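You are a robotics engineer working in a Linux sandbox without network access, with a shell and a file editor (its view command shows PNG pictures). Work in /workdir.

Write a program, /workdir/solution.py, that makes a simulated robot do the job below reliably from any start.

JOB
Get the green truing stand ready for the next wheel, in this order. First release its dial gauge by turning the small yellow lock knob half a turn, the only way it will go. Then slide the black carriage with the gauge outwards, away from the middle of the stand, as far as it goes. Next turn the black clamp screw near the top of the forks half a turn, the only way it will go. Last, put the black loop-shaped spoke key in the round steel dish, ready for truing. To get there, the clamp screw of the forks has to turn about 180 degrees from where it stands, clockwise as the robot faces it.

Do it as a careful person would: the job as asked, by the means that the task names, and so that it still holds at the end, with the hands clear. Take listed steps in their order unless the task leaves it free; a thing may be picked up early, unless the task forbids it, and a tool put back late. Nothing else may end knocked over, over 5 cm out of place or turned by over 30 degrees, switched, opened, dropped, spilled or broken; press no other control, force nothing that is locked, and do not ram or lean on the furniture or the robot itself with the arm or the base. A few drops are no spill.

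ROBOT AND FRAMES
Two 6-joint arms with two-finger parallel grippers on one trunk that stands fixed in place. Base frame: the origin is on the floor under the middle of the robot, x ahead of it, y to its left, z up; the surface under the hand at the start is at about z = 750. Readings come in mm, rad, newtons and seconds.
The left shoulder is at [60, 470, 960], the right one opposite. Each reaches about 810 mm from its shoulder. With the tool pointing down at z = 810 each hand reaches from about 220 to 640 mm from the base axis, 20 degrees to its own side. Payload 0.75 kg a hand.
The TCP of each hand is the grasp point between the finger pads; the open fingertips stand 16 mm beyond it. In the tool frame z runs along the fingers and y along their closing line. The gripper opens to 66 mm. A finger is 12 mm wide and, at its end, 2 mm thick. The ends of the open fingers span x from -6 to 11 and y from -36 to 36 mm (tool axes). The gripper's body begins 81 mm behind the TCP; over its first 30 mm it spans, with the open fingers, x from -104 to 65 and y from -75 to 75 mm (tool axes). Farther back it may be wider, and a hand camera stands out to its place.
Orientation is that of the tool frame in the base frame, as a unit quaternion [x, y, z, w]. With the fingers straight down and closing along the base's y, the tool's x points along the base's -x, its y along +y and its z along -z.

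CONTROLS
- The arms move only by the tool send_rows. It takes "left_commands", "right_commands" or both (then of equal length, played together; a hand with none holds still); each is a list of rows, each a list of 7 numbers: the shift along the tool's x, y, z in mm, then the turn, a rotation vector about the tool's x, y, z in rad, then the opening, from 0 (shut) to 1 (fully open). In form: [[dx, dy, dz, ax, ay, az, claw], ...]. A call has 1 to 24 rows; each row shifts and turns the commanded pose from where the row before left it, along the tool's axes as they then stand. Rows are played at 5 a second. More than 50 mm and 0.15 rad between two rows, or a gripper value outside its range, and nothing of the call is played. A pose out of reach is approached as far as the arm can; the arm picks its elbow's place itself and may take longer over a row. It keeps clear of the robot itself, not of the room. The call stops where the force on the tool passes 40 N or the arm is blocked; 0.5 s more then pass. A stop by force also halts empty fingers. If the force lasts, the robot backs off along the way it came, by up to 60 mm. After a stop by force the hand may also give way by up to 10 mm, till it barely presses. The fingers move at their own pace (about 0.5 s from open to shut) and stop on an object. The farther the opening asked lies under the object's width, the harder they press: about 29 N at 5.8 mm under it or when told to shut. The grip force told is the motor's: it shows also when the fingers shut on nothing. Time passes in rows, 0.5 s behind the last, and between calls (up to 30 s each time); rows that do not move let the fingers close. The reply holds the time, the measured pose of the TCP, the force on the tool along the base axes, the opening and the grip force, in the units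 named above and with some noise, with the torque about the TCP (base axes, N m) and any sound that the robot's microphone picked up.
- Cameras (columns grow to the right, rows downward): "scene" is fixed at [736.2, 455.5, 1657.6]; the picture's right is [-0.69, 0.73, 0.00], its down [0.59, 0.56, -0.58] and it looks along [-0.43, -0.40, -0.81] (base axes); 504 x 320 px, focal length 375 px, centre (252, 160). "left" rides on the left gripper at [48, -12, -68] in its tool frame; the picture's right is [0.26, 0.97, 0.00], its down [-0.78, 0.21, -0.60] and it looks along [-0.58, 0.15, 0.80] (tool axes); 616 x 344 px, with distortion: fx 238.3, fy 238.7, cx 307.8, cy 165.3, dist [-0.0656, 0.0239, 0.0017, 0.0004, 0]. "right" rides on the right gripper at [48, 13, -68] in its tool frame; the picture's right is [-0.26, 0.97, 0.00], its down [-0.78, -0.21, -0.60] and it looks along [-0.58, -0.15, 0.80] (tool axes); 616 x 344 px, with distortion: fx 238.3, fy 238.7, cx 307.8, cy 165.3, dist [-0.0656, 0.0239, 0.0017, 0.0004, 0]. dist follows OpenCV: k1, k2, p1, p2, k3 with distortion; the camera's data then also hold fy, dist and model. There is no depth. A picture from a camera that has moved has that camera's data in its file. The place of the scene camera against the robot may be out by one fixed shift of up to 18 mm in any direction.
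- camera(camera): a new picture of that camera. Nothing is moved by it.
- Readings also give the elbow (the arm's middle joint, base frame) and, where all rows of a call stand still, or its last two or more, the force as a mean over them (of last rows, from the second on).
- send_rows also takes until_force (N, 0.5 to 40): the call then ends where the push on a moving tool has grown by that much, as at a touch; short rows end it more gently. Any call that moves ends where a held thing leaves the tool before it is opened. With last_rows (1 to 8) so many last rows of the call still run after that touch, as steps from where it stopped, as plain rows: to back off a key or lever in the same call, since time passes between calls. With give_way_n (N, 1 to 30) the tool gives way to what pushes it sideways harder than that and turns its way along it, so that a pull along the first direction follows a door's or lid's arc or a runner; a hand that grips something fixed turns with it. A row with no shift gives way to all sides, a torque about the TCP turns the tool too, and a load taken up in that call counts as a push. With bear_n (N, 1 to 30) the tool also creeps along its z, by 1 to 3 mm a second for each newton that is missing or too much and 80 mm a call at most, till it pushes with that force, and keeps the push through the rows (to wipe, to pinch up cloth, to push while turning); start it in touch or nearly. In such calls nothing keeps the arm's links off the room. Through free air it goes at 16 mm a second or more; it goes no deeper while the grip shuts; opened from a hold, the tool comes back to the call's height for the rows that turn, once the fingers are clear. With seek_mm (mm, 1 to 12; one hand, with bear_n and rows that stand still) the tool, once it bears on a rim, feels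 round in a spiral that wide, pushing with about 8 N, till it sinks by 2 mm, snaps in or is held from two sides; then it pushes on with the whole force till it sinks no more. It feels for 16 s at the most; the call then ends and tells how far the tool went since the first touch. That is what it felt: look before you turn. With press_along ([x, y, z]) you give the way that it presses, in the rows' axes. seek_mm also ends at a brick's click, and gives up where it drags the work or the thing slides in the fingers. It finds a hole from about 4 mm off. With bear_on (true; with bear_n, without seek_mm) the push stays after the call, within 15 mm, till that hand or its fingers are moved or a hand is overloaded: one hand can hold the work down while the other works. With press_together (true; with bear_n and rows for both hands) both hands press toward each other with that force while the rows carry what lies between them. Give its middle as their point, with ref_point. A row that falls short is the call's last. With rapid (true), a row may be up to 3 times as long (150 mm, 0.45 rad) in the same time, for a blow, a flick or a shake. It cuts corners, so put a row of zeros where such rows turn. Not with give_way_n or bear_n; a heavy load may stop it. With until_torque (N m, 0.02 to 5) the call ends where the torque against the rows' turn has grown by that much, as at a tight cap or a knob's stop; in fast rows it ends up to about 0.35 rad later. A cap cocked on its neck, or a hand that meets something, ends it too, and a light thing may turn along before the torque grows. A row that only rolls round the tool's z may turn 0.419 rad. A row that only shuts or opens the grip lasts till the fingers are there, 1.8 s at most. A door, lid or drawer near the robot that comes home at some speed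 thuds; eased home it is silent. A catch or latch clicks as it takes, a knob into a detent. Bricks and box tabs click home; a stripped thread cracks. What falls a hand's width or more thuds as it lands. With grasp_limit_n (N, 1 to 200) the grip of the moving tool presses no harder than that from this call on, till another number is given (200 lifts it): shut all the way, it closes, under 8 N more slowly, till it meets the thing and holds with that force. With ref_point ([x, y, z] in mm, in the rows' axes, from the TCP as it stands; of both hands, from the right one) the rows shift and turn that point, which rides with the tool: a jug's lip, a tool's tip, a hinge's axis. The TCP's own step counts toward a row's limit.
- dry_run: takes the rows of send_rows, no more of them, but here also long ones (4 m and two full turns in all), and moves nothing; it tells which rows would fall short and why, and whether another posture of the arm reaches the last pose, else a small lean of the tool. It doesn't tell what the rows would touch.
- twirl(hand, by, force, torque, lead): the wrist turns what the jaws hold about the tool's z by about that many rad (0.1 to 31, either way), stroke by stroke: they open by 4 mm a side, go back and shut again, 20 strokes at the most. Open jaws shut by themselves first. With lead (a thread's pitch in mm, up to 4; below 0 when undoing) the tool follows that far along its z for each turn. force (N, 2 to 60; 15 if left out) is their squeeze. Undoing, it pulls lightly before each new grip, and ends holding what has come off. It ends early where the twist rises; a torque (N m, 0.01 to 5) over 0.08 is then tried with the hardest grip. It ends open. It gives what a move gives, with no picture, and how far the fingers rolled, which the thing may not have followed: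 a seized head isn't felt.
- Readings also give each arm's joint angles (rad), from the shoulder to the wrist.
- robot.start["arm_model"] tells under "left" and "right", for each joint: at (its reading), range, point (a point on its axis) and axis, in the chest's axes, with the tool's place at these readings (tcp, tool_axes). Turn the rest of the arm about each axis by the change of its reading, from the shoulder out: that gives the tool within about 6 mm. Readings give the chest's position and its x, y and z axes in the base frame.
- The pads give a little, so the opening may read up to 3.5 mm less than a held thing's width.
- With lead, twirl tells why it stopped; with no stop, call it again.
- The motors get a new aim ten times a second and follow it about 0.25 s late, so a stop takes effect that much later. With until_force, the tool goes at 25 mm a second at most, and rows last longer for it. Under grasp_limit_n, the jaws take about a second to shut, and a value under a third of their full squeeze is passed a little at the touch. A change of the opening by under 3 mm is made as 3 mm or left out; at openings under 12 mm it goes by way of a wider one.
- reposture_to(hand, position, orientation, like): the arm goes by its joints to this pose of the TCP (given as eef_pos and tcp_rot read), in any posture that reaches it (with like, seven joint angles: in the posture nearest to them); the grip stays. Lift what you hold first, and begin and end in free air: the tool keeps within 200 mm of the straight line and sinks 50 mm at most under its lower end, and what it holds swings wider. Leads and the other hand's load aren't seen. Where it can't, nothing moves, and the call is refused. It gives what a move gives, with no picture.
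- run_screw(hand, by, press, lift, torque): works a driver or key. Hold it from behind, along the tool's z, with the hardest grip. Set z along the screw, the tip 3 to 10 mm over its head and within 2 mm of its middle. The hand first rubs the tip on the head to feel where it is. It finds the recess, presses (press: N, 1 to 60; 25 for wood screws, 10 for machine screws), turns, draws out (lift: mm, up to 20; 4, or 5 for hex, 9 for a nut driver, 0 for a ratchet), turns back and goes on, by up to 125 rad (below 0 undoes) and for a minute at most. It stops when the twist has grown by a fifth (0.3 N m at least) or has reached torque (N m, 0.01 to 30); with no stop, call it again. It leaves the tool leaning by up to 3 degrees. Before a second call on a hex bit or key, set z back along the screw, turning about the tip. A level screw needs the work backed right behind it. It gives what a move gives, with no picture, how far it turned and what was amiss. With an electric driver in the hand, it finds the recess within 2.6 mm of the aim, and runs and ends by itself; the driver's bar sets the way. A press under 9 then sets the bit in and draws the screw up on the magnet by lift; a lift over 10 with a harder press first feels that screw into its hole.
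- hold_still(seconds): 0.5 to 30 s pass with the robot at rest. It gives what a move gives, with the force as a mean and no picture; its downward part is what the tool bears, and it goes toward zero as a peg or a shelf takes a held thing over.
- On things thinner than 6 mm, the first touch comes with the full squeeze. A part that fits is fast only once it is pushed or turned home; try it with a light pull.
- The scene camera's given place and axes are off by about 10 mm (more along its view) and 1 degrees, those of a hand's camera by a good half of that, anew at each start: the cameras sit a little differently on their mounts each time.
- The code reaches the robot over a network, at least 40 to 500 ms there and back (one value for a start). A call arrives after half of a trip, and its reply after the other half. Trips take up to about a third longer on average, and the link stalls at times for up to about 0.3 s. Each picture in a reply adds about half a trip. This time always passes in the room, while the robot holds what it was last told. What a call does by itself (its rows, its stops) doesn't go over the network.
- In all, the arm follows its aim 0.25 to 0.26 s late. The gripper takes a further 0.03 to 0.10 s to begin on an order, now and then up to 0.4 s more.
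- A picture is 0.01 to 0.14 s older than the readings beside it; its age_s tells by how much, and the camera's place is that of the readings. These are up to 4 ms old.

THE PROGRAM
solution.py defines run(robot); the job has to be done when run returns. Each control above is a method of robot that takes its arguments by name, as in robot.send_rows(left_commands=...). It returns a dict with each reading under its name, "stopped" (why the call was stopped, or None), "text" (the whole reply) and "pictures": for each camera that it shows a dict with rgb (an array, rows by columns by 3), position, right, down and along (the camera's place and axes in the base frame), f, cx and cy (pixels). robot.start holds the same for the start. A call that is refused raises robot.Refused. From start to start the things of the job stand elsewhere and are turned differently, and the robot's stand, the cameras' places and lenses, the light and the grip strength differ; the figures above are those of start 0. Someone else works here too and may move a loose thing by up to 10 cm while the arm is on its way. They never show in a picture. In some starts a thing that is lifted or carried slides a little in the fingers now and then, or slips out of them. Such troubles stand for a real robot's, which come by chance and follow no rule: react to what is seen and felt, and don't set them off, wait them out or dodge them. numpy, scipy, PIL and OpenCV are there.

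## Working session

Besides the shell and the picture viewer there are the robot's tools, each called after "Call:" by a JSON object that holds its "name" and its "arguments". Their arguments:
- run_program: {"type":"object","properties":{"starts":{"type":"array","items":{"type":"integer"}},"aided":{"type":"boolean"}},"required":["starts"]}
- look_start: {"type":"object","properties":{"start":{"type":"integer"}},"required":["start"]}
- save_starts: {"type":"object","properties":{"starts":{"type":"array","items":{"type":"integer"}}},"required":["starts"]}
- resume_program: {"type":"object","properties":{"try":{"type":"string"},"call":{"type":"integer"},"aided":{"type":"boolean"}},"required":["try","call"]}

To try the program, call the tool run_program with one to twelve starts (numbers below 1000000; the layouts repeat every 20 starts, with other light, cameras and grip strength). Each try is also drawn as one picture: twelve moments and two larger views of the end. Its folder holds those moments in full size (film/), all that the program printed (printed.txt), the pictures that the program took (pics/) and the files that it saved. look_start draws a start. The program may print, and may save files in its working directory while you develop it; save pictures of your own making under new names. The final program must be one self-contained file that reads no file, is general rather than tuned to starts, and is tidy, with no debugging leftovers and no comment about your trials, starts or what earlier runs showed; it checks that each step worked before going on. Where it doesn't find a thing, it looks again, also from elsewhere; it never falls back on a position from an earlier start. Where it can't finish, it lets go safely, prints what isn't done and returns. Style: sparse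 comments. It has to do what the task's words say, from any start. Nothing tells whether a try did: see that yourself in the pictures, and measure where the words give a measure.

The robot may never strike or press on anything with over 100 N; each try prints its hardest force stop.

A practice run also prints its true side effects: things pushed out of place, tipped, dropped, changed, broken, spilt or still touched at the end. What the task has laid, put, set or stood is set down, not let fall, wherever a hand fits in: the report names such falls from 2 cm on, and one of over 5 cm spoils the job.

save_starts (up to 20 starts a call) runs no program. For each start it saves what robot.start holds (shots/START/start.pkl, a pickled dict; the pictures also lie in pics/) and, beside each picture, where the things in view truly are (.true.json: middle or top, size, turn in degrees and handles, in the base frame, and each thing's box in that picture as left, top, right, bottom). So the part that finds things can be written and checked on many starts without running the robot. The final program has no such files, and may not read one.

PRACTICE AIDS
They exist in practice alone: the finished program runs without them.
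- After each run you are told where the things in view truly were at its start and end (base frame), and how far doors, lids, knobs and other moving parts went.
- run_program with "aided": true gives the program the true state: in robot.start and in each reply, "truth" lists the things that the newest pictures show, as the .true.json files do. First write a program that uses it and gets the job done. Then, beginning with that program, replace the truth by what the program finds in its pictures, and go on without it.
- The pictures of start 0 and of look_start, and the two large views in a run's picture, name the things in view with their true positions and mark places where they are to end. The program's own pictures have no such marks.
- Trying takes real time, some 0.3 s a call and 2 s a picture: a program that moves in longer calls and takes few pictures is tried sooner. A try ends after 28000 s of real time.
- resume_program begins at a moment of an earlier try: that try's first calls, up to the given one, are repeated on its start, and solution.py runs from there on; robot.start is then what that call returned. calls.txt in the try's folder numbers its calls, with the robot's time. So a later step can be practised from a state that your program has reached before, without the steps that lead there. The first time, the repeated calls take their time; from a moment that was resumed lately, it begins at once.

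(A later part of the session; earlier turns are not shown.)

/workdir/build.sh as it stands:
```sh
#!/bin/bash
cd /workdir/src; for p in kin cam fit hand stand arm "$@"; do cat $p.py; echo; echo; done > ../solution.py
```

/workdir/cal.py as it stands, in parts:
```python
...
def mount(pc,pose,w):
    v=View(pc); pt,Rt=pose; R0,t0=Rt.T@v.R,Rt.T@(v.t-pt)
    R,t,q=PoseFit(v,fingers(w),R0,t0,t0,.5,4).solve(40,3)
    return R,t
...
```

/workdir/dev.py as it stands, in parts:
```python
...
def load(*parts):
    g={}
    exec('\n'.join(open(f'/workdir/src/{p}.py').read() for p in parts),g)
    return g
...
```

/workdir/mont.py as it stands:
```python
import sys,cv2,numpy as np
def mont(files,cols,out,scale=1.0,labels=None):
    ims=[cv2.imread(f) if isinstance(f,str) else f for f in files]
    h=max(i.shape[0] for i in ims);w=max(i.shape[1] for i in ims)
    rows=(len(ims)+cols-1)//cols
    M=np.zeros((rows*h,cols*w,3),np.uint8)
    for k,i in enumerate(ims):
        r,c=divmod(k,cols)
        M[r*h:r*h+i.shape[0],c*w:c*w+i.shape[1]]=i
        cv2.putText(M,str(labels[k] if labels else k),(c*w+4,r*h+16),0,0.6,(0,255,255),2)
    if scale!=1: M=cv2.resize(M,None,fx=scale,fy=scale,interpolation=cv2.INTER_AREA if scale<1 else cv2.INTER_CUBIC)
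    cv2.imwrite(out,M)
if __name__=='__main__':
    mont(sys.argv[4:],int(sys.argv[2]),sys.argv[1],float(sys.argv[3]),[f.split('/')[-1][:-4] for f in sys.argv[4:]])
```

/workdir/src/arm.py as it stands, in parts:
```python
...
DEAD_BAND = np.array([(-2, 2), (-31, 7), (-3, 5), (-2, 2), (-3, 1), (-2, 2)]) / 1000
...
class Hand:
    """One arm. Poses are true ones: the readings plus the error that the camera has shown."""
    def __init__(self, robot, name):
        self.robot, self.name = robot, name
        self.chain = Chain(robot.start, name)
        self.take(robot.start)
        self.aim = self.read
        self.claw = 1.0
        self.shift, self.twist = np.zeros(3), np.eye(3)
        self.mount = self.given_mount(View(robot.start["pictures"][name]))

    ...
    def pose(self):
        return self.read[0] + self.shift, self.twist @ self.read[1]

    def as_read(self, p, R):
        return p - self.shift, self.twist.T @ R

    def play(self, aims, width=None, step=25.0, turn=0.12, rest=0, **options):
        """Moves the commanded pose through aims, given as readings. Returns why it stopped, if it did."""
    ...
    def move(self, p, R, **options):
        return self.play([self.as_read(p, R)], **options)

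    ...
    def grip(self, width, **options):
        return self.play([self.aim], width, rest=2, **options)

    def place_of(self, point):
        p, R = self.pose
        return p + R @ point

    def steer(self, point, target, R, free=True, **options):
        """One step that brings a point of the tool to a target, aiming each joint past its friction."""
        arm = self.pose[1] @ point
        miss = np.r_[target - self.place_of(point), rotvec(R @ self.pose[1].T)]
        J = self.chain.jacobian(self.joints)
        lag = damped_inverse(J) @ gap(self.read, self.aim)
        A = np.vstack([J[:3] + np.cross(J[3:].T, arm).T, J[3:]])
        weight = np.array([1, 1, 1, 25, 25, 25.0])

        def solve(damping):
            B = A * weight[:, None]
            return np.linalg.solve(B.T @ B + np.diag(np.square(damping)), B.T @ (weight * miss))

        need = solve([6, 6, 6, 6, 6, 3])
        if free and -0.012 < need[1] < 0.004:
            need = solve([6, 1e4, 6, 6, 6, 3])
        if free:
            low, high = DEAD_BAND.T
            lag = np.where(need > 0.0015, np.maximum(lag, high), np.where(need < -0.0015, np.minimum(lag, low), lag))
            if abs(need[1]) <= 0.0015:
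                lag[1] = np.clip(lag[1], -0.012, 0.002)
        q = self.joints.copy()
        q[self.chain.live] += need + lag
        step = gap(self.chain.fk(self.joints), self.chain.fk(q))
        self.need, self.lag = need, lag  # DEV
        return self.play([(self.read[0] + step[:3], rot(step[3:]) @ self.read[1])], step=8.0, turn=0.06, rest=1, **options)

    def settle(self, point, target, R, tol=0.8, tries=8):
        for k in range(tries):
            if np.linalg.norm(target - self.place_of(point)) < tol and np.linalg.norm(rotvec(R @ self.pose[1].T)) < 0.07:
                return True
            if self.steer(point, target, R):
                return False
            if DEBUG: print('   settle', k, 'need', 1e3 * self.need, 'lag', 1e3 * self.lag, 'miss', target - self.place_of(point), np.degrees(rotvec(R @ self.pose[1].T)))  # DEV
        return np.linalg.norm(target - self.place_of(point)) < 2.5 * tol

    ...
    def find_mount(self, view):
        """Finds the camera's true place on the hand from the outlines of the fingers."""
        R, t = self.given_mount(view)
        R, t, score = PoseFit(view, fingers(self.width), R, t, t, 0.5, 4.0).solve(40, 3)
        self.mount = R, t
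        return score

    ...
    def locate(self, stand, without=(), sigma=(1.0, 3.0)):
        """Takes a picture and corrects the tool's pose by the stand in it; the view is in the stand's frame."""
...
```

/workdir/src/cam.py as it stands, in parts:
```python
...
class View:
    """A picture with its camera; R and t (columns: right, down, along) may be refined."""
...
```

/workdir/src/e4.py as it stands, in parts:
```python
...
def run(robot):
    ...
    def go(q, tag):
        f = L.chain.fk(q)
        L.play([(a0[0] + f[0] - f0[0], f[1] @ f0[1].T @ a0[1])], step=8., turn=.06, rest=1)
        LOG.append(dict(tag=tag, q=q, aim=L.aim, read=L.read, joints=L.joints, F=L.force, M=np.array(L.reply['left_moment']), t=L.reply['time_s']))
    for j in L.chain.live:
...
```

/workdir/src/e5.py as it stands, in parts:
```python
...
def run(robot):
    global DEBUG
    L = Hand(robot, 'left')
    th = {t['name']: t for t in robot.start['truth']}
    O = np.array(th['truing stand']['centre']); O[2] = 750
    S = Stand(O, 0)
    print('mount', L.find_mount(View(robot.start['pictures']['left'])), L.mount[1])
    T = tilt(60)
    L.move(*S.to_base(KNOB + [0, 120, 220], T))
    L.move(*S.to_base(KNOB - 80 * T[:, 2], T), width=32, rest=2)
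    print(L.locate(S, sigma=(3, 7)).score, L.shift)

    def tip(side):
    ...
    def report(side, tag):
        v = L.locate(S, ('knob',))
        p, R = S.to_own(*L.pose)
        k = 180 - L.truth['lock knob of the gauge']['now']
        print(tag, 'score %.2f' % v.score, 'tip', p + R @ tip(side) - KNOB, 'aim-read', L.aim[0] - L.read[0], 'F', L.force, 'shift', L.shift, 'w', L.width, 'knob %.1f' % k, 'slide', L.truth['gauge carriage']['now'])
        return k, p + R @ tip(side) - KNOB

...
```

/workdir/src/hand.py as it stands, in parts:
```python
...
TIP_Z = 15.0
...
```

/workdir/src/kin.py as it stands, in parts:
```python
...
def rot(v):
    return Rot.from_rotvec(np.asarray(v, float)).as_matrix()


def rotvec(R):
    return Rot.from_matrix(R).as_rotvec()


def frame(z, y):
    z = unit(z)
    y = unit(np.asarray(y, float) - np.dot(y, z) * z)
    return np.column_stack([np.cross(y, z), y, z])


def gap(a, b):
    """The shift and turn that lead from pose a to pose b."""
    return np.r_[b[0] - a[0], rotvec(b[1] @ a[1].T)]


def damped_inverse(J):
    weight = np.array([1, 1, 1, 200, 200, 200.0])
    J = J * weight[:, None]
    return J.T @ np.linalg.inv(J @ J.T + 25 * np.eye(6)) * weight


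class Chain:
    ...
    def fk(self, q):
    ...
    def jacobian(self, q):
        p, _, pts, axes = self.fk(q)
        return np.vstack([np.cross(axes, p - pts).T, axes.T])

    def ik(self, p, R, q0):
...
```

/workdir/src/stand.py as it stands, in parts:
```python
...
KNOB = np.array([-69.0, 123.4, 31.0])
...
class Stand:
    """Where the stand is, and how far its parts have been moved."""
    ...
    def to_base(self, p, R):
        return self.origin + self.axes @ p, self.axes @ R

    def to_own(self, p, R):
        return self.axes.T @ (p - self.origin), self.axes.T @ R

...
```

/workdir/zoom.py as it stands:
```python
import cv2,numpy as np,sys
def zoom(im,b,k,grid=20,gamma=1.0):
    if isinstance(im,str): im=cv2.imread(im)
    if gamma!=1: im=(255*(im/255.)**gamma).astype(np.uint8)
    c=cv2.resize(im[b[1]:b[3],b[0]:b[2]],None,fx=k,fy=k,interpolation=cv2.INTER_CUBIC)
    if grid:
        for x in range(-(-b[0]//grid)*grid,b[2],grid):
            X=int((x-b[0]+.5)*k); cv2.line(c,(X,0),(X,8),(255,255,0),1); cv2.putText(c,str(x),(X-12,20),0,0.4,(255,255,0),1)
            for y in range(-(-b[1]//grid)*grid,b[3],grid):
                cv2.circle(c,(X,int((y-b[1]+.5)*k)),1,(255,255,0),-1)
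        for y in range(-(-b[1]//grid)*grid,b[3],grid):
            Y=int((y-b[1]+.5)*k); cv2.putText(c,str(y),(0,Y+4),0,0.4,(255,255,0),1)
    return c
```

```bash
cd /workdir && head -26 runs/007_start0/printed.txt | cut -c1-200; ls runs/007_start0/pics | grep png | tail -8
```

```text
mount 0.6135739286062589 [ 47.7 -12.3 -59.4]
0.8329176531506421 [-1.1 -2.2 -2.6]
   settle 0 need [ 72.2 106.5 -62.1  28.  -72.1  21.5] lag [  4.7  13.5 -14.7   2.   -3.    2. ] miss [3.2 0.7 1.6] [-0.1 -0.2  0.5]
   settle 1 need [-4.4 -0.  -5.7 -2.1  1.2  5.8] lag [ -2.    2.   -5.8  -2.  -10.8   3.1] miss [-0.6  0.1 -0.2] [ 0.1  0.  -0.2]
hover score 0.75 tip [ 9.1  2.4 20.6] aim-read [ 3.7 -0.5  0.7] F [-9.9  7.4  1.1] shift [-0.1 -2.2 -2.2] w 32.0 knob 0.0 slide 0.0
   settle 0 need [  3.   27.1   3.8  11.6 -20.5 -18. ] lag [ 2.   7.   5.   2.  -7.8 -2. ] miss [ 0.  -0.3 -0.5] [ 0.  -0.  -0.3]
hover2 score 0.70 tip [6.2 2.6 5.6] aim-read [-1.6  0.5 -5.4] F [ 1.6 -0.6  6.1] shift [-1.4 -2.3 -3.1] w 32.0 knob 0.0 slide 0.0
push score 0.73 tip [6.  2.3 2.5] aim-read [-0.2  0.7 -7.5] F [-7.1  6.8  7.9] shift [-1.3 -2.3 -3.2] w 31.7 knob 0.3 slide -0.0
push score 0.73 tip [6.7 1.5 2.5] aim-read [ 0.7  1.6 -9.4] F [-12.5  11.2   9.4] shift [-1.1 -2.5 -3.2] w 31.4 knob 0.4 slide -0.0
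push score 0.73 tip [7.2 1.  2.5] aim-read [  0.8   3.1 -11.3] F [-14.3  12.7  12.9] shift [-1.1 -2.4 -3.2] w 31.4 knob 0.4 slide -0.0
push score 0.73 tip [7.5 0.7 2.4] aim-read [  0.6   4.9 -13.1] F [-5.8  4.9 13.1] shift [-1.2 -2.5 -3.2] w 31.4 knob 0.5 slide -0.0
push score 0.72 tip [7.5 0.8 2.5] aim-read [  0.4   6.8 -14.9] F [-13.9   9.6  11.8] shift [-1.2 -2.3 -3.2] w 31.4 knob 0.6 slide -0.0
push score 0.72 tip [7.4 0.7 2.4] aim-read [ -0.    8.3 -16.5] F [-2.3 -0.2 14.5] shift [-1.3 -2.5 -3. ] w 31.0 knob 0.7 slide -0.0
push score 0.72 tip [7.5 0.9 2.5] aim-read [ -0.2  10.1 -18.2] F [-0.3 -1.6 14.4] shift [-1.4 -2.4 -2.8] w 31.4 knob 0.8 slide -0.0
push score 0.72 tip [7.6 0.8 2.1] aim-read [ -0.8  11.8 -19.5] F [ 3.4 -5.8 15.5] shift [-1.3 -2.5 -2.9] w 31.0 knob 3.1 slide -0.0
push score 0.72 tip [7.6 0.8 2. ] aim-read [ -1.1  13.9 -20.9] F [ 2.7 -7.  14.6] shift [-1.4 -2.4 -2.9] w 31.4 knob 3.3 slide -0.0
push score 0.72 tip [7.7 0.6 1.9] aim-read [ -1.5  15.6 -22.3] F [-4.5 -3.8 12.5] shift [-1.3 -2.8 -3. ] w 31.7 knob 3.4 slide -0.0
push score 0.72 tip [7.7 0.8 2. ] aim-read [ -2.   17.6 -23.5] F [  5.5 -14.1  12.5] shift [-1.4 -2.5 -2.9] w 32.3 knob 3.5 slide 0.0
push score 0.73 tip [7.6 1.1 2. ] aim-read [ -2.8  19.1 -24.7] F [ 10.  -17.4  12.9] shift [-1.3 -2.6 -3. ] w 32.3 knob 3.5 slide 0.0
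push score 0.73 tip [7.6 1.9 2.1] aim-read [ -3.7  20.  -26.2] F [  5.6 -13.3  12.4] shift [-1.3 -2.4 -3.3] w 32.3 knob 3.6 slide 0.0
push score 0.72 tip [7.5 2.8 2. ] aim-read [ -4.7  20.1 -27.3] F [  3.9 -12.7  12.7] shift [-1.4 -2.5 -3.1] w 32.3 knob 3.7 slide 0.0
push score 0.73 tip [7.3 3.1 2. ] aim-read [ -5.5  19.7 -28.4] F [ 12.3 -18.1  14.1] shift [-1.4 -2.5 -3.1] w 32.3 knob 3.8 slide 0.0
push score 0.74 tip [7.3 3.7 1.9] aim-read [ -6.2  19.  -29.1] F [  5.  -11.2  14.5] shift [-1.5 -2.5 -2.9] w 32.3 knob 3.9 slide 0.0
push score 0.74 tip [7.3 3.7 1.9] aim-read [ -6.8  18.1 -30.1] F [ 2.5 -9.5 14.5] shift [-1.4 -2.5 -2.8] w 32.3 knob 4.0 slide 0.0
push score 0.73 tip [7.2 3.8 1.9] aim-read [ -7.3  17.4 -31.2] F [  4.2 -10.4  16.6] shift [-1.3 -2.5 -2.9] w 32.3 knob 4.1 slide 0.0
push score 0.73 tip [7.4 3.9 2. ] aim-read [ -7.9  16.8 -32.3] F [-0.3 -4.2 17.3] shift [-1.4 -2.4 -2.7] w 32.7 knob 4.3 slide 0.0
057_left.png
059_left.png
061_left.png
064_left.png
066_left.png
068_left.png
071_left.png
073_left.png
```

```bash
cd /workdir
cat > t6.py <<'EOF'
from dev import *
g=load('kin'); rot,frame=g['rot'],g['frame']; X,Y,Z=np.eye(3)
def tilt(e,phi):
    e=np.radians(e); return rot(Y*np.radians(phi))@frame([0,-np.cos(e),-np.sin(e)],[1,0,0])
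seen={}
for s in range(20):
    th={}
    for c in ['scene','right','left']:
        for t in json.load(open(f'shots/{s}/pics/000_{c}.true.json'))['things']: th.setdefault(t['name'],t)
    K=np.array(th['lock knob of the gauge']['centre'])
    D=np.array(th['steel parts dish']['centre'])-K; k=np.array(th['spoke key']['centre'])-K
    st=pickle.load(open(f'shots/{s}/start.pkl','rb'))
    print(s,K[:2],'dish',D[:2],'%.0f'%np.hypot(*D[:2]),'key',k[:2],'shoulder',g['Chain'](st,'left').point[1])
    seen.setdefault(tuple(K),st)
print(g['Chain'](st,'left').range.T)
for K in sorted(seen):
    ch=g['Chain'](seen[K],'left'); print(K)
    for e in (45,60,75):
        out={}
        for seq in ([0,-15,-30,-45,-60],[0,15,30,45]):
            q=np.array([.6,.5,0,1.6,.6,.8,-1.3])
            for phi in seq:
                q,err=ch.ik(np.array(K),tilt(e,phi),q); out[phi]='   --------   ' if err>1 else '%4.0f%5.0f%4.0f |'%tuple(np.degrees(q[[1,4,5]]))
        print('  e',e,' '.join(out[p] for p in sorted(out)))
EOF
python t6.py
```

```text
0 [431.  58.] dish [ 88. 253.] 268 key [-118.   92.] shoulder [ 60.09 470.19 959.9 ]
1 [431.  58.] dish [139. 285.] 317 key [  1. 235.] shoulder [ 60.  469.9 960. ]
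2 [431.  58.] dish [131. 222.] 258 key [-169.  171.] shoulder [ 59.9 469.9 959.9]
3 [431.  58.] dish [ 44. 166.] 172 key [-103.  223.] shoulder [ 60.19 470.09 960.  ]
4 [431.   8.] dish [100. 256.] 275 key [ 32. 111.] shoulder [ 60.19 469.99 960.1 ]
5 [431. -42.] dish [ 45. 298.] 301 key [-193.  129.] shoulder [ 60.2 470.  960.1]
6 [381.  58.] dish [ 83. 180.] 198 key [-92. 208.] shoulder [ 60.2 470.1 960. ]
7 [431.  58.] dish [124. 266.] 293 key [-124.    2.] shoulder [ 60.19 469.79 960.  ]
8 [431.  58.] dish [115. 158.] 195 key [-128.   94.] shoulder [ 59.9 470.  959.9]
9 [431.   8.] dish [ 49. 287.] 291 key [-196.  112.] shoulder [ 59.89 470.09 960.1 ]
10 [481. 108.] dish [ 83. 163.] 183 key [-120.  216.] shoulder [ 60. 470. 960.]
11 [431. -42.] dish [ 99. 159.] 187 key [-96. 120.] shoulder [ 60.09 469.79 959.9 ]
12 [431. -42.] dish [157. 219.] 269 key [-59. 178.] shoulder [ 60.09 469.99 960.1 ]
13 [481.  58.] dish [138. 250.] 286 key [ 52. 110.] shoulder [ 60.09 469.89 960.  ]
14 [481.   8.] dish [128. 280.] 308 key [-131.  229.] shoulder [ 60.19 470.09 960.1 ]
15 [431.  58.] dish [145. 225.] 268 key [-197.   56.] shoulder [ 60.19 469.89 959.9 ]
16 [381.  58.] dish [ 71. 128.] 146 key [-91. 210.] shoulder [ 60.1 470.1 959.9]
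17 [481.  58.] dish [145. 161.] 217 key [-51. 258.] shoulder [ 59.99 469.99 960.2 ]
18 [481.   8.] dish [120. 250.] 277 key [-187.   70.] shoulder [ 59.9 469.9 960. ]
19 [481.   8.] dish [ 81. 133.] 156 key [-57. 140.] shoulder [ 60.39 469.89 960.  ]
[[-3.05 -1.82  0.    0.03 -3.05 -1.83 -3.05]
 [ 3.05  1.22  0.    3.11  3.05  2.2   3.05]]
(np.float64(381.0), np.float64(58.0), np.float64(781.0))
  e 45    --------       --------       --------      36  109  24 |   39   81  33 |   43   70  46 |   48   66  59 |   55   66  72 |
  e 60   41   36 -45 |   36   34 -26 |   34   24  -7 |   34   46  13 |   38   43  32 |   43   44  50 |   50   46  66 |   59   50  82 |
  e 75   43 -111  46 |   38  -95  30 |   35  -52  20 |   36   -6  28 |   40   14  44 |   47   24  61 |   56   31  79 |   68   39  97 |
(np.float64(431.0), np.float64(-42.0), np.float64(781.0))
  e 45    --------       --------      48  122  12 |   50   71  21 |   53   59  36 |   59   56  51 |   68   57  66 |    --------   
  e 60   52 -127  32 |   49 -106  16 |   48  -21  12 |   51   17  27 |   56   28  46 |   65   34  65 |    --------       --------   
  e 75   56  -93  41 |   53  -65  33 |   53  -30  35 |   56   -4  48 |   65   10  67 |    --------       --------       --------   
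(np.float64(431.0), np.float64(8.0), np.float64(781.0))
  e 45    --------       --------       --------      45   85  23 |   48   66  36 |   53   60  50 |   60   60  65 |   69   62  78 |
  e 60   47 -140  36 |   44 -132  18 |   42  -24   5 |   44   27  22 |   49   33  41 |   56   37  59 |   66   42  78 |    --------   
  e 75   50 -104  41 |   46  -78  28 |   45  -35  27 |   48   -3  39 |   54   12  57 |   64   22  77 |    --------       --------   
(np.float64(431.0), np.float64(58.0), np.float64(781.0))
  e 45    --------       --------       --------      40   93  26 |   43   71  37 |   48   63  51 |   55   60  65 |   62   62  78 |
  e 60    --------       --------       --------      39   39  19 |   43   38  38 |   50   40  57 |   58   43  74 |   70   49  91 |
  e 75   45 -115  42 |   40  -93  26 |   39  -41  20 |   41   -2  32 |   46   14  50 |   54   23  70 |   67   30  91 |    --------   
(np.float64(481.0), np.float64(8.0), np.float64(781.0))
  e 45    --------       --------      48  108  17 |   50   70  27 |   54   58  42 |   61   54  57 |    --------       --------   
  e 60   50 -144  31 |   47 -130  12 |   47    7  10 |   50   25  29 |   56   30  49 |   67   34  70 |    --------       --------   
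  e 75   53 -104  36 |   50  -71  26 |   50  -26  30 |   54   -1  45 |   64   12  67 |    --------       --------       --------   
(np.float64(481.0), np.float64(58.0), np.float64(781.0))
  e 45    --------       --------      44  115  22 |   46   78  29 |   49   62  42 |   55   57  57 |   63   56  72 |    --------   
  e 60   46   25 -35 |   43   22 -15 |   42   46   6 |   44   34  26 |   50   34  45 |   58   36  65 |    --------       --------   
  e 75   48 -117  37 |   44  -87  22 |   44  -29  22 |   47    1  38 |   54   13  58 |   66   21  82 |    --------       --------   
(np.float64(481.0), np.float64(108.0), np.float64(781.0))
  e 45    --------       --------       --------      42   83  32 |   46   65  44 |   51   58  58 |   58   56  72 |   67   58  86 |
  e 60    --------       --------      38   95   7 |   40   44  24 |   45   38  44 |   52   38  63 |   63   40  82 |    --------   
  e 75   44 -129  38 |   39 -106  20 |   39  -32  16 |   41    4  33 |   47   15  53 |   57   22  74 |    --------       --------   
```

```bash
cd /workdir && python - <<'EOF'
s=open('src/arm.py').read()
a=s.index('    def steer('); b=s.index('    def settle')
new='''    def steer(self, point, target, R, held=False, **options):
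        """One step that brings a point of the tool to a target, aiming each joint past its friction.

        A held tool starts afresh from where it is, so that no side load builds up."""
        arm = self.pose[1] @ point
        miss = np.r_[target - self.place_of(point), rotvec(R @ self.pose[1].T)]
        J = self.chain.jacobian(self.joints)
        lag = damped_inverse(J) @ gap(self.read, self.aim)
        weight = np.array([1, 1, 1, 25, 25, 25.0])

        def solve(damping):
            q = self.joints.copy()
            for _ in range(4):
                J, moved = self.chain.jacobian(q), gap(self.chain.fk(self.joints), self.chain.fk(q))
                lever = rot(moved[3:]) @ arm
                moved[:3] += lever - arm
                B = np.vstack([J[:3] + np.cross(J[3:].T, lever).T, J[3:]]) * weight[:, None]
                pull = B.T @ (weight * (miss - moved)) - damping * (q - self.joints)[self.chain.live]
                q[self.chain.live] += np.linalg.solve(B.T @ B + np.diag(damping), pull)
            return (q - self.joints)[self.chain.live]

        need = solve(np.array([30, 30, 30, 30, 30, 9.0]))
        if -0.012 < need[1] < 0.004:
            need = solve(np.array([30, 1e8, 30, 30, 30, 9.0]))
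        low, high = DEAD_BAND.T
        if held:
            lag = np.clip(lag, low, high)
        lag = np.where(need > 0.0015, np.maximum(lag, high), np.where(need < -0.0015, np.minimum(lag, low), lag))
        if abs(need[1]) <= 0.0015:
            lag[1] = np.clip(lag[1], -0.012, 0.002)
        q = self.joints.copy()
        q[self.chain.live] += need + lag
        step = gap(self.chain.fk(self.joints), self.chain.fk(q))
        self.need, self.lag = need, lag  # DEV
        return self.play([(self.read[0] + step[:3], rot(step[3:]) @ self.read[1])], step=8.0, turn=0.05, rest=1, **options)

'''
s=s[:a]+new+s[b:]
open('src/arm.py','w').write(s)
EOF
cat > src/e6.py <<'EOF'
import pickle
DEBUG = False
np.set_printoptions(precision=1, suppress=True, linewidth=190)


def tilt(e, roll=0):
    e = np.radians(e)
    return rot(Y * np.radians(roll)) @ frame([0, -np.cos(e), -np.sin(e)], [1, 0, 0])


def run(robot):
    L = Hand(robot, 'left')
    th = {t['name']: t for t in robot.start['truth']}
    O = np.array(th['truing stand']['centre']); O[2] = 750
    S = Stand(O, 0)
    print('mount', L.find_mount(View(robot.start['pictures']['left'])), L.mount[1])
    E = 58
    T = tilt(E)
    L.move(*S.to_base(KNOB + [0, 120, 220], T))
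    L.move(*S.to_base(KNOB - 80 * T[:, 2], T), width=34, rest=2)
    print(L.locate(S, sigma=(3, 7)).score, L.shift)
    C = np.array([7.8, 0, TIP_Z]) - T.T @ [0, 2.4, -12]
    LOG = []

    def report(tag):
        v = L.locate(S, ('knob',))
        p, R = S.to_own(*L.pose)
        k = 180 - L.truth['lock knob of the gauge']['now']
        LOG.append((v.rgb, v.R, v.t, v.f, v.c, v.dist, v.covered, k))
        print(tag, 'sc %.2f' % v.score, 'C', p + R @ C - KNOB, 'roll %.1f' % np.degrees(np.arctan2(-R[2, 1], R[0, 1])), 'lag', L.aim[0] - L.read[0], 'F', L.force, 'M %.2f' % L.reply['left_moment'][1], 'shift', L.shift, 'w', L.width, 'knob %.1f' % k, 'slide', L.truth['gauge carriage']['now'])
        return k

    def go(roll, out):
        R = tilt(E, roll)
        L.settle(C, *S.to_base(KNOB - out * R[:, 2], R))

    k = 0
    for stroke in range(7):
        lo, hi = -20, 22
        if 180 - k < 40: hi = min(hi, lo + 180 - k + 6)
        L.grip(34)
        L.move(*S.to_base(KNOB - 40 * tilt(E, lo)[:, 2], tilt(E, lo)))
        go(lo, 26); report('hover')
        go(lo, 14); report('near')
        go(lo, 0); report('in')
        L.grip(0); report('shut')
        for roll in np.linspace(lo, hi, 7)[1:]:
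            if L.steer(C, L.place_of(C), S.axes @ tilt(E, roll), held=True): break
            k = report('  roll')
        L.grip(34); k = report('open')
        L.move(*S.to_base(KNOB - 45 * tilt(E, hi)[:, 2], tilt(E, hi)))
        if k > 175: break
    L.move(*S.to_base(KNOB + [0, 40, 80], T), rest=2)
    report('up')
    pickle.dump(LOG, open('log.pkl', 'wb'))
    print(('END' * 30 + '\n') * 20)
EOF
./build.sh e6
```

```text
(no output)
```

Call:
{"name": "run_program", "arguments": {"starts": [0], "aided": true}}

```text
start 0: the program ran to its end; ended at 350 s after 261 calls; force stops 0; side effects: none; picture: runs/008_start0/film.png
truly, at the start (base frame, mm): lock knob of the gauge middle [431.0, 58.0, 781.0], turned to 180.0 degrees (shut 0.0, open 180.0); gauge carriage middle [431.0, 23.0, 837.0], slid to 0.0 (shut 0.0, open 40.0); clamp screw of the forks middle [395.0, -100.0, 940.0], turned to 0.0 degrees (shut 0.0, open 1080.0); spoke key middle [313.0, 150.0, 754.0], turned -46.0 degrees; steel parts dish middle [519.0, 311.0, 771.0], turned -156.0 degrees; moving fork middle [437.0, -100.0, 954.0], slid to 0.0 (shut 0.0, open 7.0); gauge plunger middle [483.0, 21.0, 863.0], slid to -0.0 (shut 0.0, open 8.0); truing stand middle [500.0, -65.0, 879.0], turned 180.0 degrees
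truly, at the end (base frame, mm): lock knob of the gauge middle [421.0, 58.0, 781.0], turned to 69.9 degrees (shut 0.0, open 180.0); gauge carriage middle [421.0, 23.0, 837.0], slid to 10.0 (shut 0.0, open 40.0); clamp screw of the forks middle [395.0, -100.0, 940.0], turned to 0.0 degrees (shut 0.0, open 1080.0); spoke key middle [313.0, 150.0, 754.0], turned -46.0 degrees; steel parts dish middle [519.0, 311.0, 771.0], turned -156.0 degrees; gauge needle middle [421.0, 32.0, 867.0], turned to -0.0 degrees (shut -5.0, open 600.0); gauge plunger middle [473.0, 21.0, 863.0], slid to -0.0 (shut 0.0, open 8.0); truing stand middle [500.0, -65.0, 879.0], turned 180.0 degrees; moving fork middle [437.0, -100.0, 954.0], slid to 0.0 (shut 0.0, open 7.0); cardboard scrap middle [760.0, -15.0, 752.0], turned -30.0 degrees
truly, parts that move: lock knob of the gauge turns from 0 (shut) to 180 (open) degrees: 180 at the start, 69.2 to 180 on the way, 69.9 at the end; gauge carriage slides from 0 (shut) to 40 (open) mm: 0 at the start, 0 to 10 on the way, 10 at the end; clamp screw of the forks turns from 0 (shut) to 1080 (open) degrees: 0 at the start, 0 to 0 on the way, 0 at the end; moving fork slides from 0 (shut) to 7 (open) mm: 0 at the start, 0 to 0 on the way, 0 at the end; gauge plunger slides from 0 (shut) to 8 (open) mm: -0 at the start, -0 to -0 on the way, -0 at the end; gauge needle turns from -5 (shut) to 600 (open) degrees: -0 at the start, -0 to -0 on the way, -0 at the end
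5 lag [ 1.4  1.3 -3.2] F [-10.8   5.5   3.5] M -0.56 shift [-2.8 -2.1 -3.1] w 5.9 knob 96.3 slide 9.2
  roll sc 0.50 C [-9.9  0.2 -0.4] roll 13.5 lag [ 0.4  0.6 -2.7] F [-11.9   5.2   4.6] M -0.58 shift [-2.5 -1.8 -2.9] w 5.9 knob 103.2 slide 9.3
  roll sc 0.49 C [-10.7   0.4  -0.4] roll 20.3 lag [ 0.9  0.7 -2.8] F [-12.4   5.2   3.3] M -0.61 shift [-2.8 -1.6 -3. ] w 5.9 knob 110.0 slide 10.0
open sc 0.43 C [-11.1  -0.    0.1] roll 20.5 lag [ 1.3  1.1 -3.3] F [ 1.2 -2.5  1.1] M -0.08 shift [-2.8 -1.6 -3. ] w 33.7 knob 110.1 slide 10.0
up sc 0.60 C [-2.3 37.7 60.7] roll 1.3 lag [ 3.4 -1.6 14.7] F [12.5 -7.2 -5.6] M 0.11 shift [-1.6 -1.8 -2.7] w 34.0 knob 110.1 slide 10.0
ENDENDENDENDENDENDENDENDENDENDENDENDENDENDENDENDENDENDENDENDENDENDENDENDENDENDENDENDENDEND
ENDENDENDENDENDENDENDENDENDENDENDENDENDENDENDENDENDENDENDENDENDENDENDENDENDENDENDENDENDEND
ENDENDENDENDENDENDENDENDENDENDENDENDENDENDENDENDENDENDENDENDENDENDENDENDENDENDENDENDENDEND
ENDENDENDENDENDENDENDENDENDENDENDENDENDENDENDENDENDENDENDENDENDENDENDENDENDENDENDENDENDEND
ENDENDENDENDENDENDENDENDENDENDENDENDENDENDENDENDENDENDENDENDENDENDENDENDENDENDENDENDENDEND
ENDENDENDENDENDENDENDENDENDENDENDENDENDENDENDENDENDENDENDENDENDENDENDENDENDENDENDENDENDEND
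ENDENDENDENDENDENDENDENDENDENDENDENDENDENDENDENDENDENDENDENDENDENDENDENDENDENDENDENDENDEND
ENDENDENDENDENDENDENDENDENDENDENDENDENDENDENDENDENDENDENDENDENDENDENDENDENDENDENDENDENDEND
ENDENDENDENDENDENDENDENDENDENDENDENDENDENDENDENDENDENDENDENDENDENDENDENDENDENDENDENDENDEND
ENDENDENDENDENDENDENDENDENDENDENDENDENDENDENDENDENDENDENDENDENDENDENDENDENDENDENDENDENDEND
ENDENDENDENDENDENDENDENDENDENDENDENDENDENDENDENDENDENDENDENDENDENDENDENDENDENDENDENDENDEND
ENDENDENDENDENDENDENDENDENDENDENDENDENDENDENDENDENDENDENDENDENDENDENDENDENDENDENDENDENDEND
ENDENDENDENDENDENDENDENDENDENDENDENDENDENDENDENDENDENDENDENDENDENDENDENDENDENDENDENDENDEND
ENDENDENDENDENDENDENDENDENDENDENDENDENDENDENDENDENDENDENDENDENDENDENDENDENDENDENDENDENDEND
ENDENDENDENDENDENDENDENDENDENDENDENDENDENDENDENDENDENDENDENDENDENDENDENDENDENDENDENDENDEND
ENDENDENDENDENDENDENDENDENDENDENDENDENDENDENDENDENDENDENDENDENDENDENDENDENDENDENDENDENDEND
ENDENDENDENDENDENDENDENDENDENDENDENDENDENDENDENDENDENDENDENDENDENDENDENDENDENDENDENDENDEND
ENDENDENDENDENDENDENDENDENDENDENDENDENDENDENDENDENDENDENDENDENDENDENDENDENDENDENDENDENDEND
ENDENDENDENDENDENDENDENDENDENDENDENDENDENDENDENDENDENDENDENDENDENDENDENDENDENDENDENDENDEND
ENDENDENDENDENDENDENDENDENDENDENDENDENDENDENDENDENDENDENDENDENDENDENDENDENDENDENDENDENDEND
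```

```bash
cd /workdir && grep -v END runs/008_start0/printed.txt | sed 's/  */ /g; s/shift \[[^]]*\]//' | cut -c1-150
```

```text
mount 0.6135739286062589 [ 47.7 -12.3 -59.4]
0.8300847792437867 [-1.2 -2.4 -2.7]
hover sc 0.69 C [-7.7 13. 21.3] roll -20.2 lag [ 1.1 -1.8 -2.1] F [-8.1 8.2 5.6] M 0.32  w 34.0 knob 0.0 slide 0.0
near sc 0.69 C [-4. 7.4 10.6] roll -20.1 lag [ 0.3 3.7 -2.7] F [ 1.5 -1. -0.1] M -0.06  w 34.0 knob 0.0 slide 0.0
in sc 0.67 C [-0.1 0.4 -0.6] roll -20.6 lag [ 0.1 2.7 -2.4] F [ 2. -0.8 2.5] M 0.35  w 34.0 knob 0.0 slide 0.0
shut sc 0.64 C [ 0.1 0.4 -0.5] roll -20.5 lag [-0.1 2.6 -2.4] F [-2.7 0.6 1.7] M -0.35  w 24.1 knob 0.0 slide 0.0
 roll sc 0.64 C [ 0.1 0.3 -0.4] roll -14.3 lag [ 0.3 1.1 -3.3] F [-8.1 5. 2.2] M -0.46  w 24.1 knob 6.2 slide 0.0
 roll sc 0.64 C [ 0.3 0.3 -0.3] roll -7.4 lag [ 0.4 1.3 -3.1] F [-9.7 6.8 1.9] M -0.49  w 24.1 knob 13.0 slide 0.0
 roll sc 0.65 C [ 0.5 0.5 -0.1] roll -0.2 lag [ 0.3 1.4 -3.3] F [-10.7 6.2 3.1] M -0.62  w 24.1 knob 20.0 slide 0.0
 roll sc 0.65 C [ 0.6 0.3 -0.1] roll 6.9 lag [ 0.3 1.3 -3.4] F [-12.5 8.5 2.5] M -0.48  w 24.1 knob 27.0 slide 0.0
 roll sc 0.66 C [ 0.7 0.2 -0.2] roll 13.9 lag [ 0.1 1.3 -2.8] F [-12.8 8.6 2.2] M -0.55  w 24.1 knob 34.0 slide 0.0
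 roll sc 0.66 C [ 0.6 0.2 -0.2] roll 20.7 lag [ 0.2 0.6 -2.6] F [-14.7 9.7 3.6] M -0.53  w 24.1 knob 40.7 slide 0.0
open sc 0.67 C [0.5 0.2 0.1] roll 20.8 lag [ 0.4 0.7 -2.8] F [-5.9 4.2 1.2] M -0.14  w 34.3 knob 40.8 slide 0.0
hover sc 0.72 C [-6.6 13. 22.2] roll -19.3 lag [ 3.9 -0.8 7. ] F [-6.2 3.7 -1.7] M -0.28  w 34.3 knob 40.8 slide 0.0
near sc 0.69 C [-4.5 6.9 10.5] roll -20.2 lag [2.4 0.5 0.9] F [-9.3 6.9 2.9] M -0.30  w 34.3 knob 40.8 slide 0.0
in sc 0.68 C [-0.1 0.4 -0.4] roll -19.7 lag [3. 0.5 1.1] F [-8. 4.2 3.2] M -0.28  w 34.3 knob 40.8 slide 0.0
shut sc 0.65 C [ 0. 0.7 -0.5] roll -19.3 lag [2.6 0.4 1.4] F [-6.9 6.4 4.6] M -0.12  w 5.9 knob 71.2 slide 0.0
 roll sc 0.63 C [ 0.1 0.8 -0.4] roll -14.1 lag [ 0.8 1.2 -3.3] F [-7.9 5.6 1.4] M -0.50  w 5.9 knob 75.7 slide 0.0
 roll sc 0.62 C [ 0.4 0.7 -0.4] roll -7.4 lag [ 0.4 1.1 -3.2] F [-6.8 4.3 0.3] M -0.52  w 5.9 knob 82.3 slide 0.1
 roll sc 0.66 C [ 0.4 0.8 -0.4] roll -0.3 lag [ 0.4 1.1 -3. ] F [-10.5 6.1 2. ] M -0.50  w 5.9 knob 89.4 slide 0.4
 roll sc 0.62 C [-1.3 0.4 -0.5] roll 6.4 lag [ 1.4 1.4 -3.2] F [-11.6 7. 2.6] M -0.56  w 5.9 knob 96.2 slide 1.3
 roll sc 0.61 C [-1.6 0.4 -0.5] roll 13.7 lag [ 0.5 0.9 -2.9] F [-12.3 8.2 2.4] M -0.52  w 5.9 knob 103.5 slide 1.6
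 roll sc 0.59 C [-2.3 0.5 -0.4] roll 20.9 lag [ 0.5 1.1 -3.1] F [-13.6 11.1 4.3] M -0.57  w 5.9 knob 110.7 slide 2.0
open sc 0.65 C [0.5 0.3 0.2] roll 21.7 lag [ 0.6 1.4 -3.5] F [-7.6 4.5 0.2] M -0.07  w 34.0 knob 110.8 slide 1.9
hover sc 0.61 C [-7.5 15.2 21.8] roll -20.4 lag [1.5 0. 4.6] F [ 7.4 -5.2 -2.5] M 0.30  w 34.0 knob 110.8 slide 1.9
near sc 0.63 C [-3.3 6.6 10.7] roll -20.7 lag [3.4 0.3 1.6] F [-7. 4.8 2. ] M -0.27  w 34.0 knob 110.8 slide 1.9
in sc 0.62 C [-0.3 1. 0.1] roll -21.4 lag [-0.3 2.9 -2.8] F [ 2.8 -3.5 -0.2] M -0.34  w 34.0 knob 110.8 slide 1.9
shut sc 0.59 C [-0.2 -0.6 0. ] roll -21.3 lag [-0.5 2.1 -2.6] F [ 0.7 -0.6 0.6] M -0.10  w 5.9 knob 69.1 slide 2.2
 roll sc 0.62 C [-2.7 -0. 0.5] roll -14.5 lag [ 0.3 1. -3.5] F [-7.7 5. 1.8] M -0.45  w 5.9 knob 75.2 slide 2.2
 roll sc 0.56 C [ 0.4 -1.4 -0.2] roll -7.0 lag [ 0.4 1.4 -3.2] F [-6.6 4.9 2.3] M -0.15  w 5.9 knob 82.6 slide 2.3
 roll sc 0.57 C [ 0.5 -0.6 -0. ] roll -0.3 lag [ 0.2 1.3 -3.3] F [-10.7 7.6 2.4] M -0.54  w 5.9 knob 89.1 slide 2.3
 roll sc 0.55 C [-2.6 -0.1 0.5] roll 6.3 lag [ 1.1 1.4 -3.1] F [-11.8 8.3 3.5] M -0.48  w 5.9 knob 95.8 slide 3.1
 roll sc 0.58 C [-3.6 -0.1 0.6] roll 13.8 lag [ 1.1 0.8 -2.9] F [-12.3 8.6 4.8] M -0.57  w 5.9 knob 103.4 slide 4.1
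 roll sc 0.59 C [-3.4 -0. 0.6] roll 20.2 lag [-0.2 0.9 -2.8] F [-13. 9.3 5. ] M -0.55  w 5.9 knob 109.8 slide 4.1
open sc 0.59 C [0.6 0.6 1. ] roll 20.3 lag [-0.2 0.8 -2.7] F [-0.6 -1.3 0.1] M -0.14  w 33.7 knob 109.9 slide 4.1
hover sc 0.55 C [-10.8 13.8 21.3] roll -19.3 lag [ 2.1 -1. 5.5] F [ 2.5 0.5 -1.8] M 0.34  w 33.7 knob 109.9 slide 4.1
near sc 0.53 C [-5.4 7.3 11.6] roll -20.4 lag [-1.2 1.3 -2.4] F [ 4.8 -1.5 1. ] M 0.34  w 33.7 knob 109.9 slide 4.1
in sc 0.56 C [ 2.3 -0.7 -0.4] roll -20.8 lag [-2.7 1.3 -3.6] F [ 5.3 -0.7 2.6] M 0.45  w 33.7 knob 109.9 slide 4.1
shut sc 0.59 C [ 0.3 -0.9 -0.8] roll -21.1 lag [-1.3 1.7 -2.6] F [ 6. -1.5 3. ] M 0.31  w 5.9 knob 69.3 slide 1.5
 roll sc 0.59 C [ 0.3 -1. -0.8] roll -14.7 lag [ 0.6 0.9 -3.3] F [-8.3 5.5 2.7] M -0.47  w 5.9 knob 75.0 slide 1.5
 roll sc 0.55 C [ 0.7 -1.6 -1.3] roll -7.6 lag [ 0.6 1.2 -3. ] F [-8.3 5.1 2.5] M -0.49  w 5.9 knob 81.8 slide 1.5
 roll sc 0.58 C [ 0.6 -2.8 -1.9] roll -0.9 lag [ 1.1 1.5 -3.3] F [-9.3 6.1 1.9] M -0.48  w 5.9 knob 88.6 slide 2.0
 roll sc 0.54 C [-2.4 -2.2 -1.4] roll 6.4 lag [ 1.4 1.3 -3.2] F [-11.4 7.6 2.2] M -0.44  w 5.9 knob 96.0 slide 3.1
 roll sc 0.57 C [-3.4 -2.2 -1.3] roll 13.4 lag [ 1.1 0.9 -2.9] F [-11.9 8.3 4.5] M -0.56  w 5.9 knob 103.1 slide 3.8
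 roll sc 0.61 C [-3.8 -2.4 -1.3] roll 20.1 lag [ 0.4 0.7 -2.9] F [-12.8 8.1 3.4] M -0.62  w 5.9 knob 109.8 slide 4.0
open sc 0.59 C [-0.7 -2.5 0.2] roll 20.4 lag [ 1.3 1.2 -3.9] F [-7.4 4.5 2.4] M 0.11  w 33.7 knob 109.9 slide 4.0
hover sc 0.57 C [-7.2 11.9 20.8] roll -20.2 lag [1.6 0.8 4.5] F [ 5.9 -5.5 -5.6] M 0.12  w 34.0 knob 109.9 slide 4.0
near sc 0.54 C [-3.7 6.3 11. ] roll -19.3 lag [ 2.7 -2.2 2.1] F [-6.3 6.8 2.8] M 0.33  w 34.0 knob 109.9 slide 4.0
in sc 0.51 C [-0.4 -0.6 0.5] roll -20.9 lag [ 1.9 -2.2 1.7] F [-4.3 6.2 2.6] M 0.36  w 34.0 knob 109.9 slide 4.0
shut sc 0.63 C [-3.5 -0.3 1.7] roll -21.2 lag [ 1. -1.3 0.8] F [-2.1 3.8 4.8] M 0.06  w 5.9 knob 68.5 slide 2.8
 roll sc 0.63 C [-3.3 -0.2 1.9] roll -14.9 lag [ 0.3 0.8 -3.6] F [-6. 4. 0.6] M -0.50  w 5.9 knob 74.7 slide 2.8
 roll sc 0.60 C [ 0.3 -1.4 1.1] roll -7.7 lag [ 0.3 1.4 -3.2] F [-7.8 3.9 2.8] M -0.57  w 5.9 knob 81.8 slide 2.8
 roll sc 0.57 C [ 0.6 -1.3 1.1] roll -0.6 lag [ 0.2 1.4 -3.4] F [-10.3 6.4 2.8] M -0.48  w 5.9 knob 88.7 slide 2.9
 roll sc 0.55 C [-2.4 -0.6 1.9] roll 6.3 lag [ 0.2 1.4 -3. ] F [-11.6 7.7 2.6] M -0.45  w 5.9 knob 95.8 slide 3.2
 roll sc 0.59 C [-2.8 -0.6 1.9] roll 13.5 lag [ 0.5 0.7 -2.7] F [-11.3 6.7 3.3] M -0.62  w 5.9 knob 103.1 slide 3.7
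 roll sc 0.60 C [-2.4 -0.3 1.8] roll 20.5 lag [ 0.1 0.8 -2.7] F [-13. 9.1 3.2] M -0.56  w 5.9 knob 110.0 slide 4.0
open sc 0.60 C [1.1 0.5 2.4] roll 20.5 lag [ 0.2 0.7 -2.7] F [-0.1 -0.8 0. ] M -0.18  w 33.7 knob 110.1 slide 4.0
hover sc 0.56 C [-7.4 11. 20.7] roll -20.0 lag [3.1 0.3 5.1] F [ 6.8 -5.9 -2.5] M 0.26  w 33.7 knob 110.1 slide 4.0
near sc 0.54 C [-4. 7.2 11.6] roll -20.9 lag [ 3. -2.9 2.6] F [-5.5 6.3 4.1] M 0.34  w 33.7 knob 110.1 slide 4.0
in sc 0.52 C [-0.7 -0.1 -0.5] roll -20.3 lag [-0.7 -1.6 0. ] F [-1.2 1.7 1.7] M -0.34  w 33.7 knob 110.1 slide 4.0
shut sc 0.57 C [-3. 0.6 0.1] roll -20.1 lag [-0.8 -1.2 -0.1] F [ 1.9 -0.3 0.8] M 0.06  w 5.9 knob 68.9 slide 4.7
 roll sc 0.55 C [-2.9 0.2 -0.1] roll -14.7 lag [ 0.6 1. -3.2] F [-5.2 3.2 2. ] M -0.55  w 5.9 knob 74.8 slide 4.7
 roll sc 0.56 C [-6. 0.1 0.2] roll -8.5 lag [ 0.3 1.6 -3.4] F [-6.4 3.5 1.2] M -0.56  w 5.9 knob 81.2 slide 4.7
 roll sc 0.54 C [-6.7 0.2 0.3] roll -0.5 lag [ 1.3 1.4 -3.3] F [-8.3 4.6 1.8] M -0.53  w 5.9 knob 89.2 slide 5.8
 roll sc 0.55 C [-6.3 -0.1 0. ] roll 6.6 lag [ 0.8 1.4 -2.7] F [-11.8 7.9 4. ] M -0.50  w 5.9 knob 96.3 slide 6.4
 roll sc 0.52 C [-7.9 0.2 0.3] roll 13.5 lag [ 1.4 1.4 -3.2] F [-12.1 6.3 2.2] M -0.52  w 5.9 knob 103.1 slide 7.4
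 roll sc 0.51 C [-7.6 0.2 0.3] roll 20.5 lag [ 0.1 0.8 -2.8] F [-13.9 9. 5. ] M -0.57  w 5.9 knob 110.1 slide 7.4
open sc 0.52 C [0.4 0.9 0.7] roll 20.6 lag [ 0.1 0.8 -2.8] F [ 0.1 -0.9 -0.4] M -0.12  w 33.7 knob 110.2 slide 7.4
hover sc 0.52 C [-6.5 10.8 20.8] roll -19.4 lag [0.5 0.3 4.6] F [ 6.2 -5.9 -3.1] M -0.33  w 33.7 knob 110.2 slide 7.4
near sc 0.52 C [-3.8 7.7 11.3] roll -20.6 lag [ 3.4 -3.3 2.8] F [-5.5 7.1 2.4] M 0.31  w 33.7 knob 110.2 slide 7.4
in sc 0.53 C [ 0.4 0.1 -0.4] roll -19.4 lag [ 3. -0.8 1.6] F [-7.3 5.6 3.5] M -0.29  w 33.7 knob 110.2 slide 7.4
shut sc 0.51 C [ 0.6 -0. -0.7] roll -19.3 lag [ 1.6 -0.7 1.9] F [-4.1 2.3 3.6] M -0.36  w 5.9 knob 70.0 slide 6.9
 roll sc 0.55 C [-6.2 0.3 -0.6] roll -15.1 lag [ 0.7 0.9 -3.2] F [-3.4 -0.9 2.3] M -0.53  w 5.9 knob 74.6 slide 6.9
 roll sc 0.57 C [-6.8 0.1 -0.7] roll -8.0 lag [ 0.7 1.4 -3.1] F [-4.3 -0.9 -0.2] M -0.57  w 5.9 knob 81.7 slide 7.0
 roll sc 0.57 C [-9.3 -0.2 -0.7] roll -0.9 lag [ 1.4 1.5 -3.2] F [-8.8 4.3 1.4] M -0.50  w 5.9 knob 88.9 slide 7.9
 roll sc 0.53 C [-10.3 -0.2 -0.6] roll 6.5 lag [ 1.4 1.3 -3.2] F [-10.8 5.5 3.5] M -0.56  w 5.9 knob 96.3 slide 9.2
 roll sc 0.50 C [-9.9 0.2 -0.4] roll 13.5 lag [ 0.4 0.6 -2.7] F [-11.9 5.2 4.6] M -0.58  w 5.9 knob 103.2 slide 9.3
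 roll sc 0.49 C [-10.7 0.4 -0.4] roll 20.3 lag [ 0.9 0.7 -2.8] F [-12.4 5.2 3.3] M -0.61  w 5.9 knob 110.0 slide 10.0
open sc 0.43 C [-11.1 -0. 0.1] roll 20.5 lag [ 1.3 1.1 -3.3] F [ 1.2 -2.5 1.1] M -0.08  w 33.7 knob 110.1 slide 10.0
up sc 0.60 C [-2.3 37.7 60.7] roll 1.3 lag [ 3.4 -1.6 14.7] F [12.5 -7.2 -5.6] M 0.11  w 34.0 knob 110.1 slide 10.0
```

```bash
cd /workdir
python - <<'EOF'
s=open('src/e6.py').read()
a=s.index('    def go(');
s=s[:a]+'''    def stroke(e, lo, hi, depth):
        nonlocal C
        C = np.array([7.8, 0, TIP_Z]) - tilt(e).T @ [0, 2.4 + (e - 58) * 0.15, -depth]
        def go(out):
            R = tilt(e, lo)
            L.settle(C, *S.to_base(KNOB - out * R[:, 2] + 0.5 * X, R))
        L.move(*S.to_base(KNOB - 40 * tilt(e, lo)[:, 2], tilt(e, lo)))
        go(24); report('hover')
        go(12); report('near')
        go(0); report('in')
        L.grip(0); report('shut')
        for roll in np.linspace(lo, hi, int(np.ceil((hi - lo) / 7)) + 1)[1:]:
            P = S.to_own(L.place_of(C), np.eye(3))[0]
            P[0] = KNOB[0] + 2.5
            if L.steer(C, *S.to_base(P, tilt(e, roll)), held=True): break
            k = report('  roll')
        L.steer(C, L.place_of(C), L.pose[1], held=True)
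        L.grip(33); k = report('open')
        L.move(*S.to_base(KNOB - 50 * tilt(e, hi)[:, 2], tilt(e, hi)))
        return k

    stroke(58, -20, 20, 8)
    stroke(58, -15, 20, 12)
    L.play([L.as_read(*S.to_base(KNOB - 75 * tilt(e, r)[:, 2], tilt(e, r))) for e, r in ((58, 15), (76, -10), (76, -35), (76, -58))])
    for n in range(4):
        if stroke(76, -58, -35, 7) > 175: break
    L.move(*S.to_base(KNOB - 80 * tilt(76, -35)[:, 2], tilt(76, -35)), rest=2)
    report('up')
    pickle.dump(LOG, open('log.pkl', 'wb'))
    print('.\\n' * 800)
'''
s=s.replace("LOG.append((v.rgb, v.R, v.t, v.f, v.c, v.dist, v.covered, k))","LOG.append((tag, v.rgb, v.R, v.t, v.f, v.c, v.dist, v.covered, k, L.truth['gauge carriage']['now']))")
open('src/e7.py','w').write(s)
EOF
./build.sh e7
cat > pr.sh <<'EOF'
#!/bin/bash
grep -v '^\.$' "$1/printed.txt" | sed 's/  */ /g' | cut -c1-${2:-170}
EOF
chmod +x pr.sh
```

```text
(no output)
```

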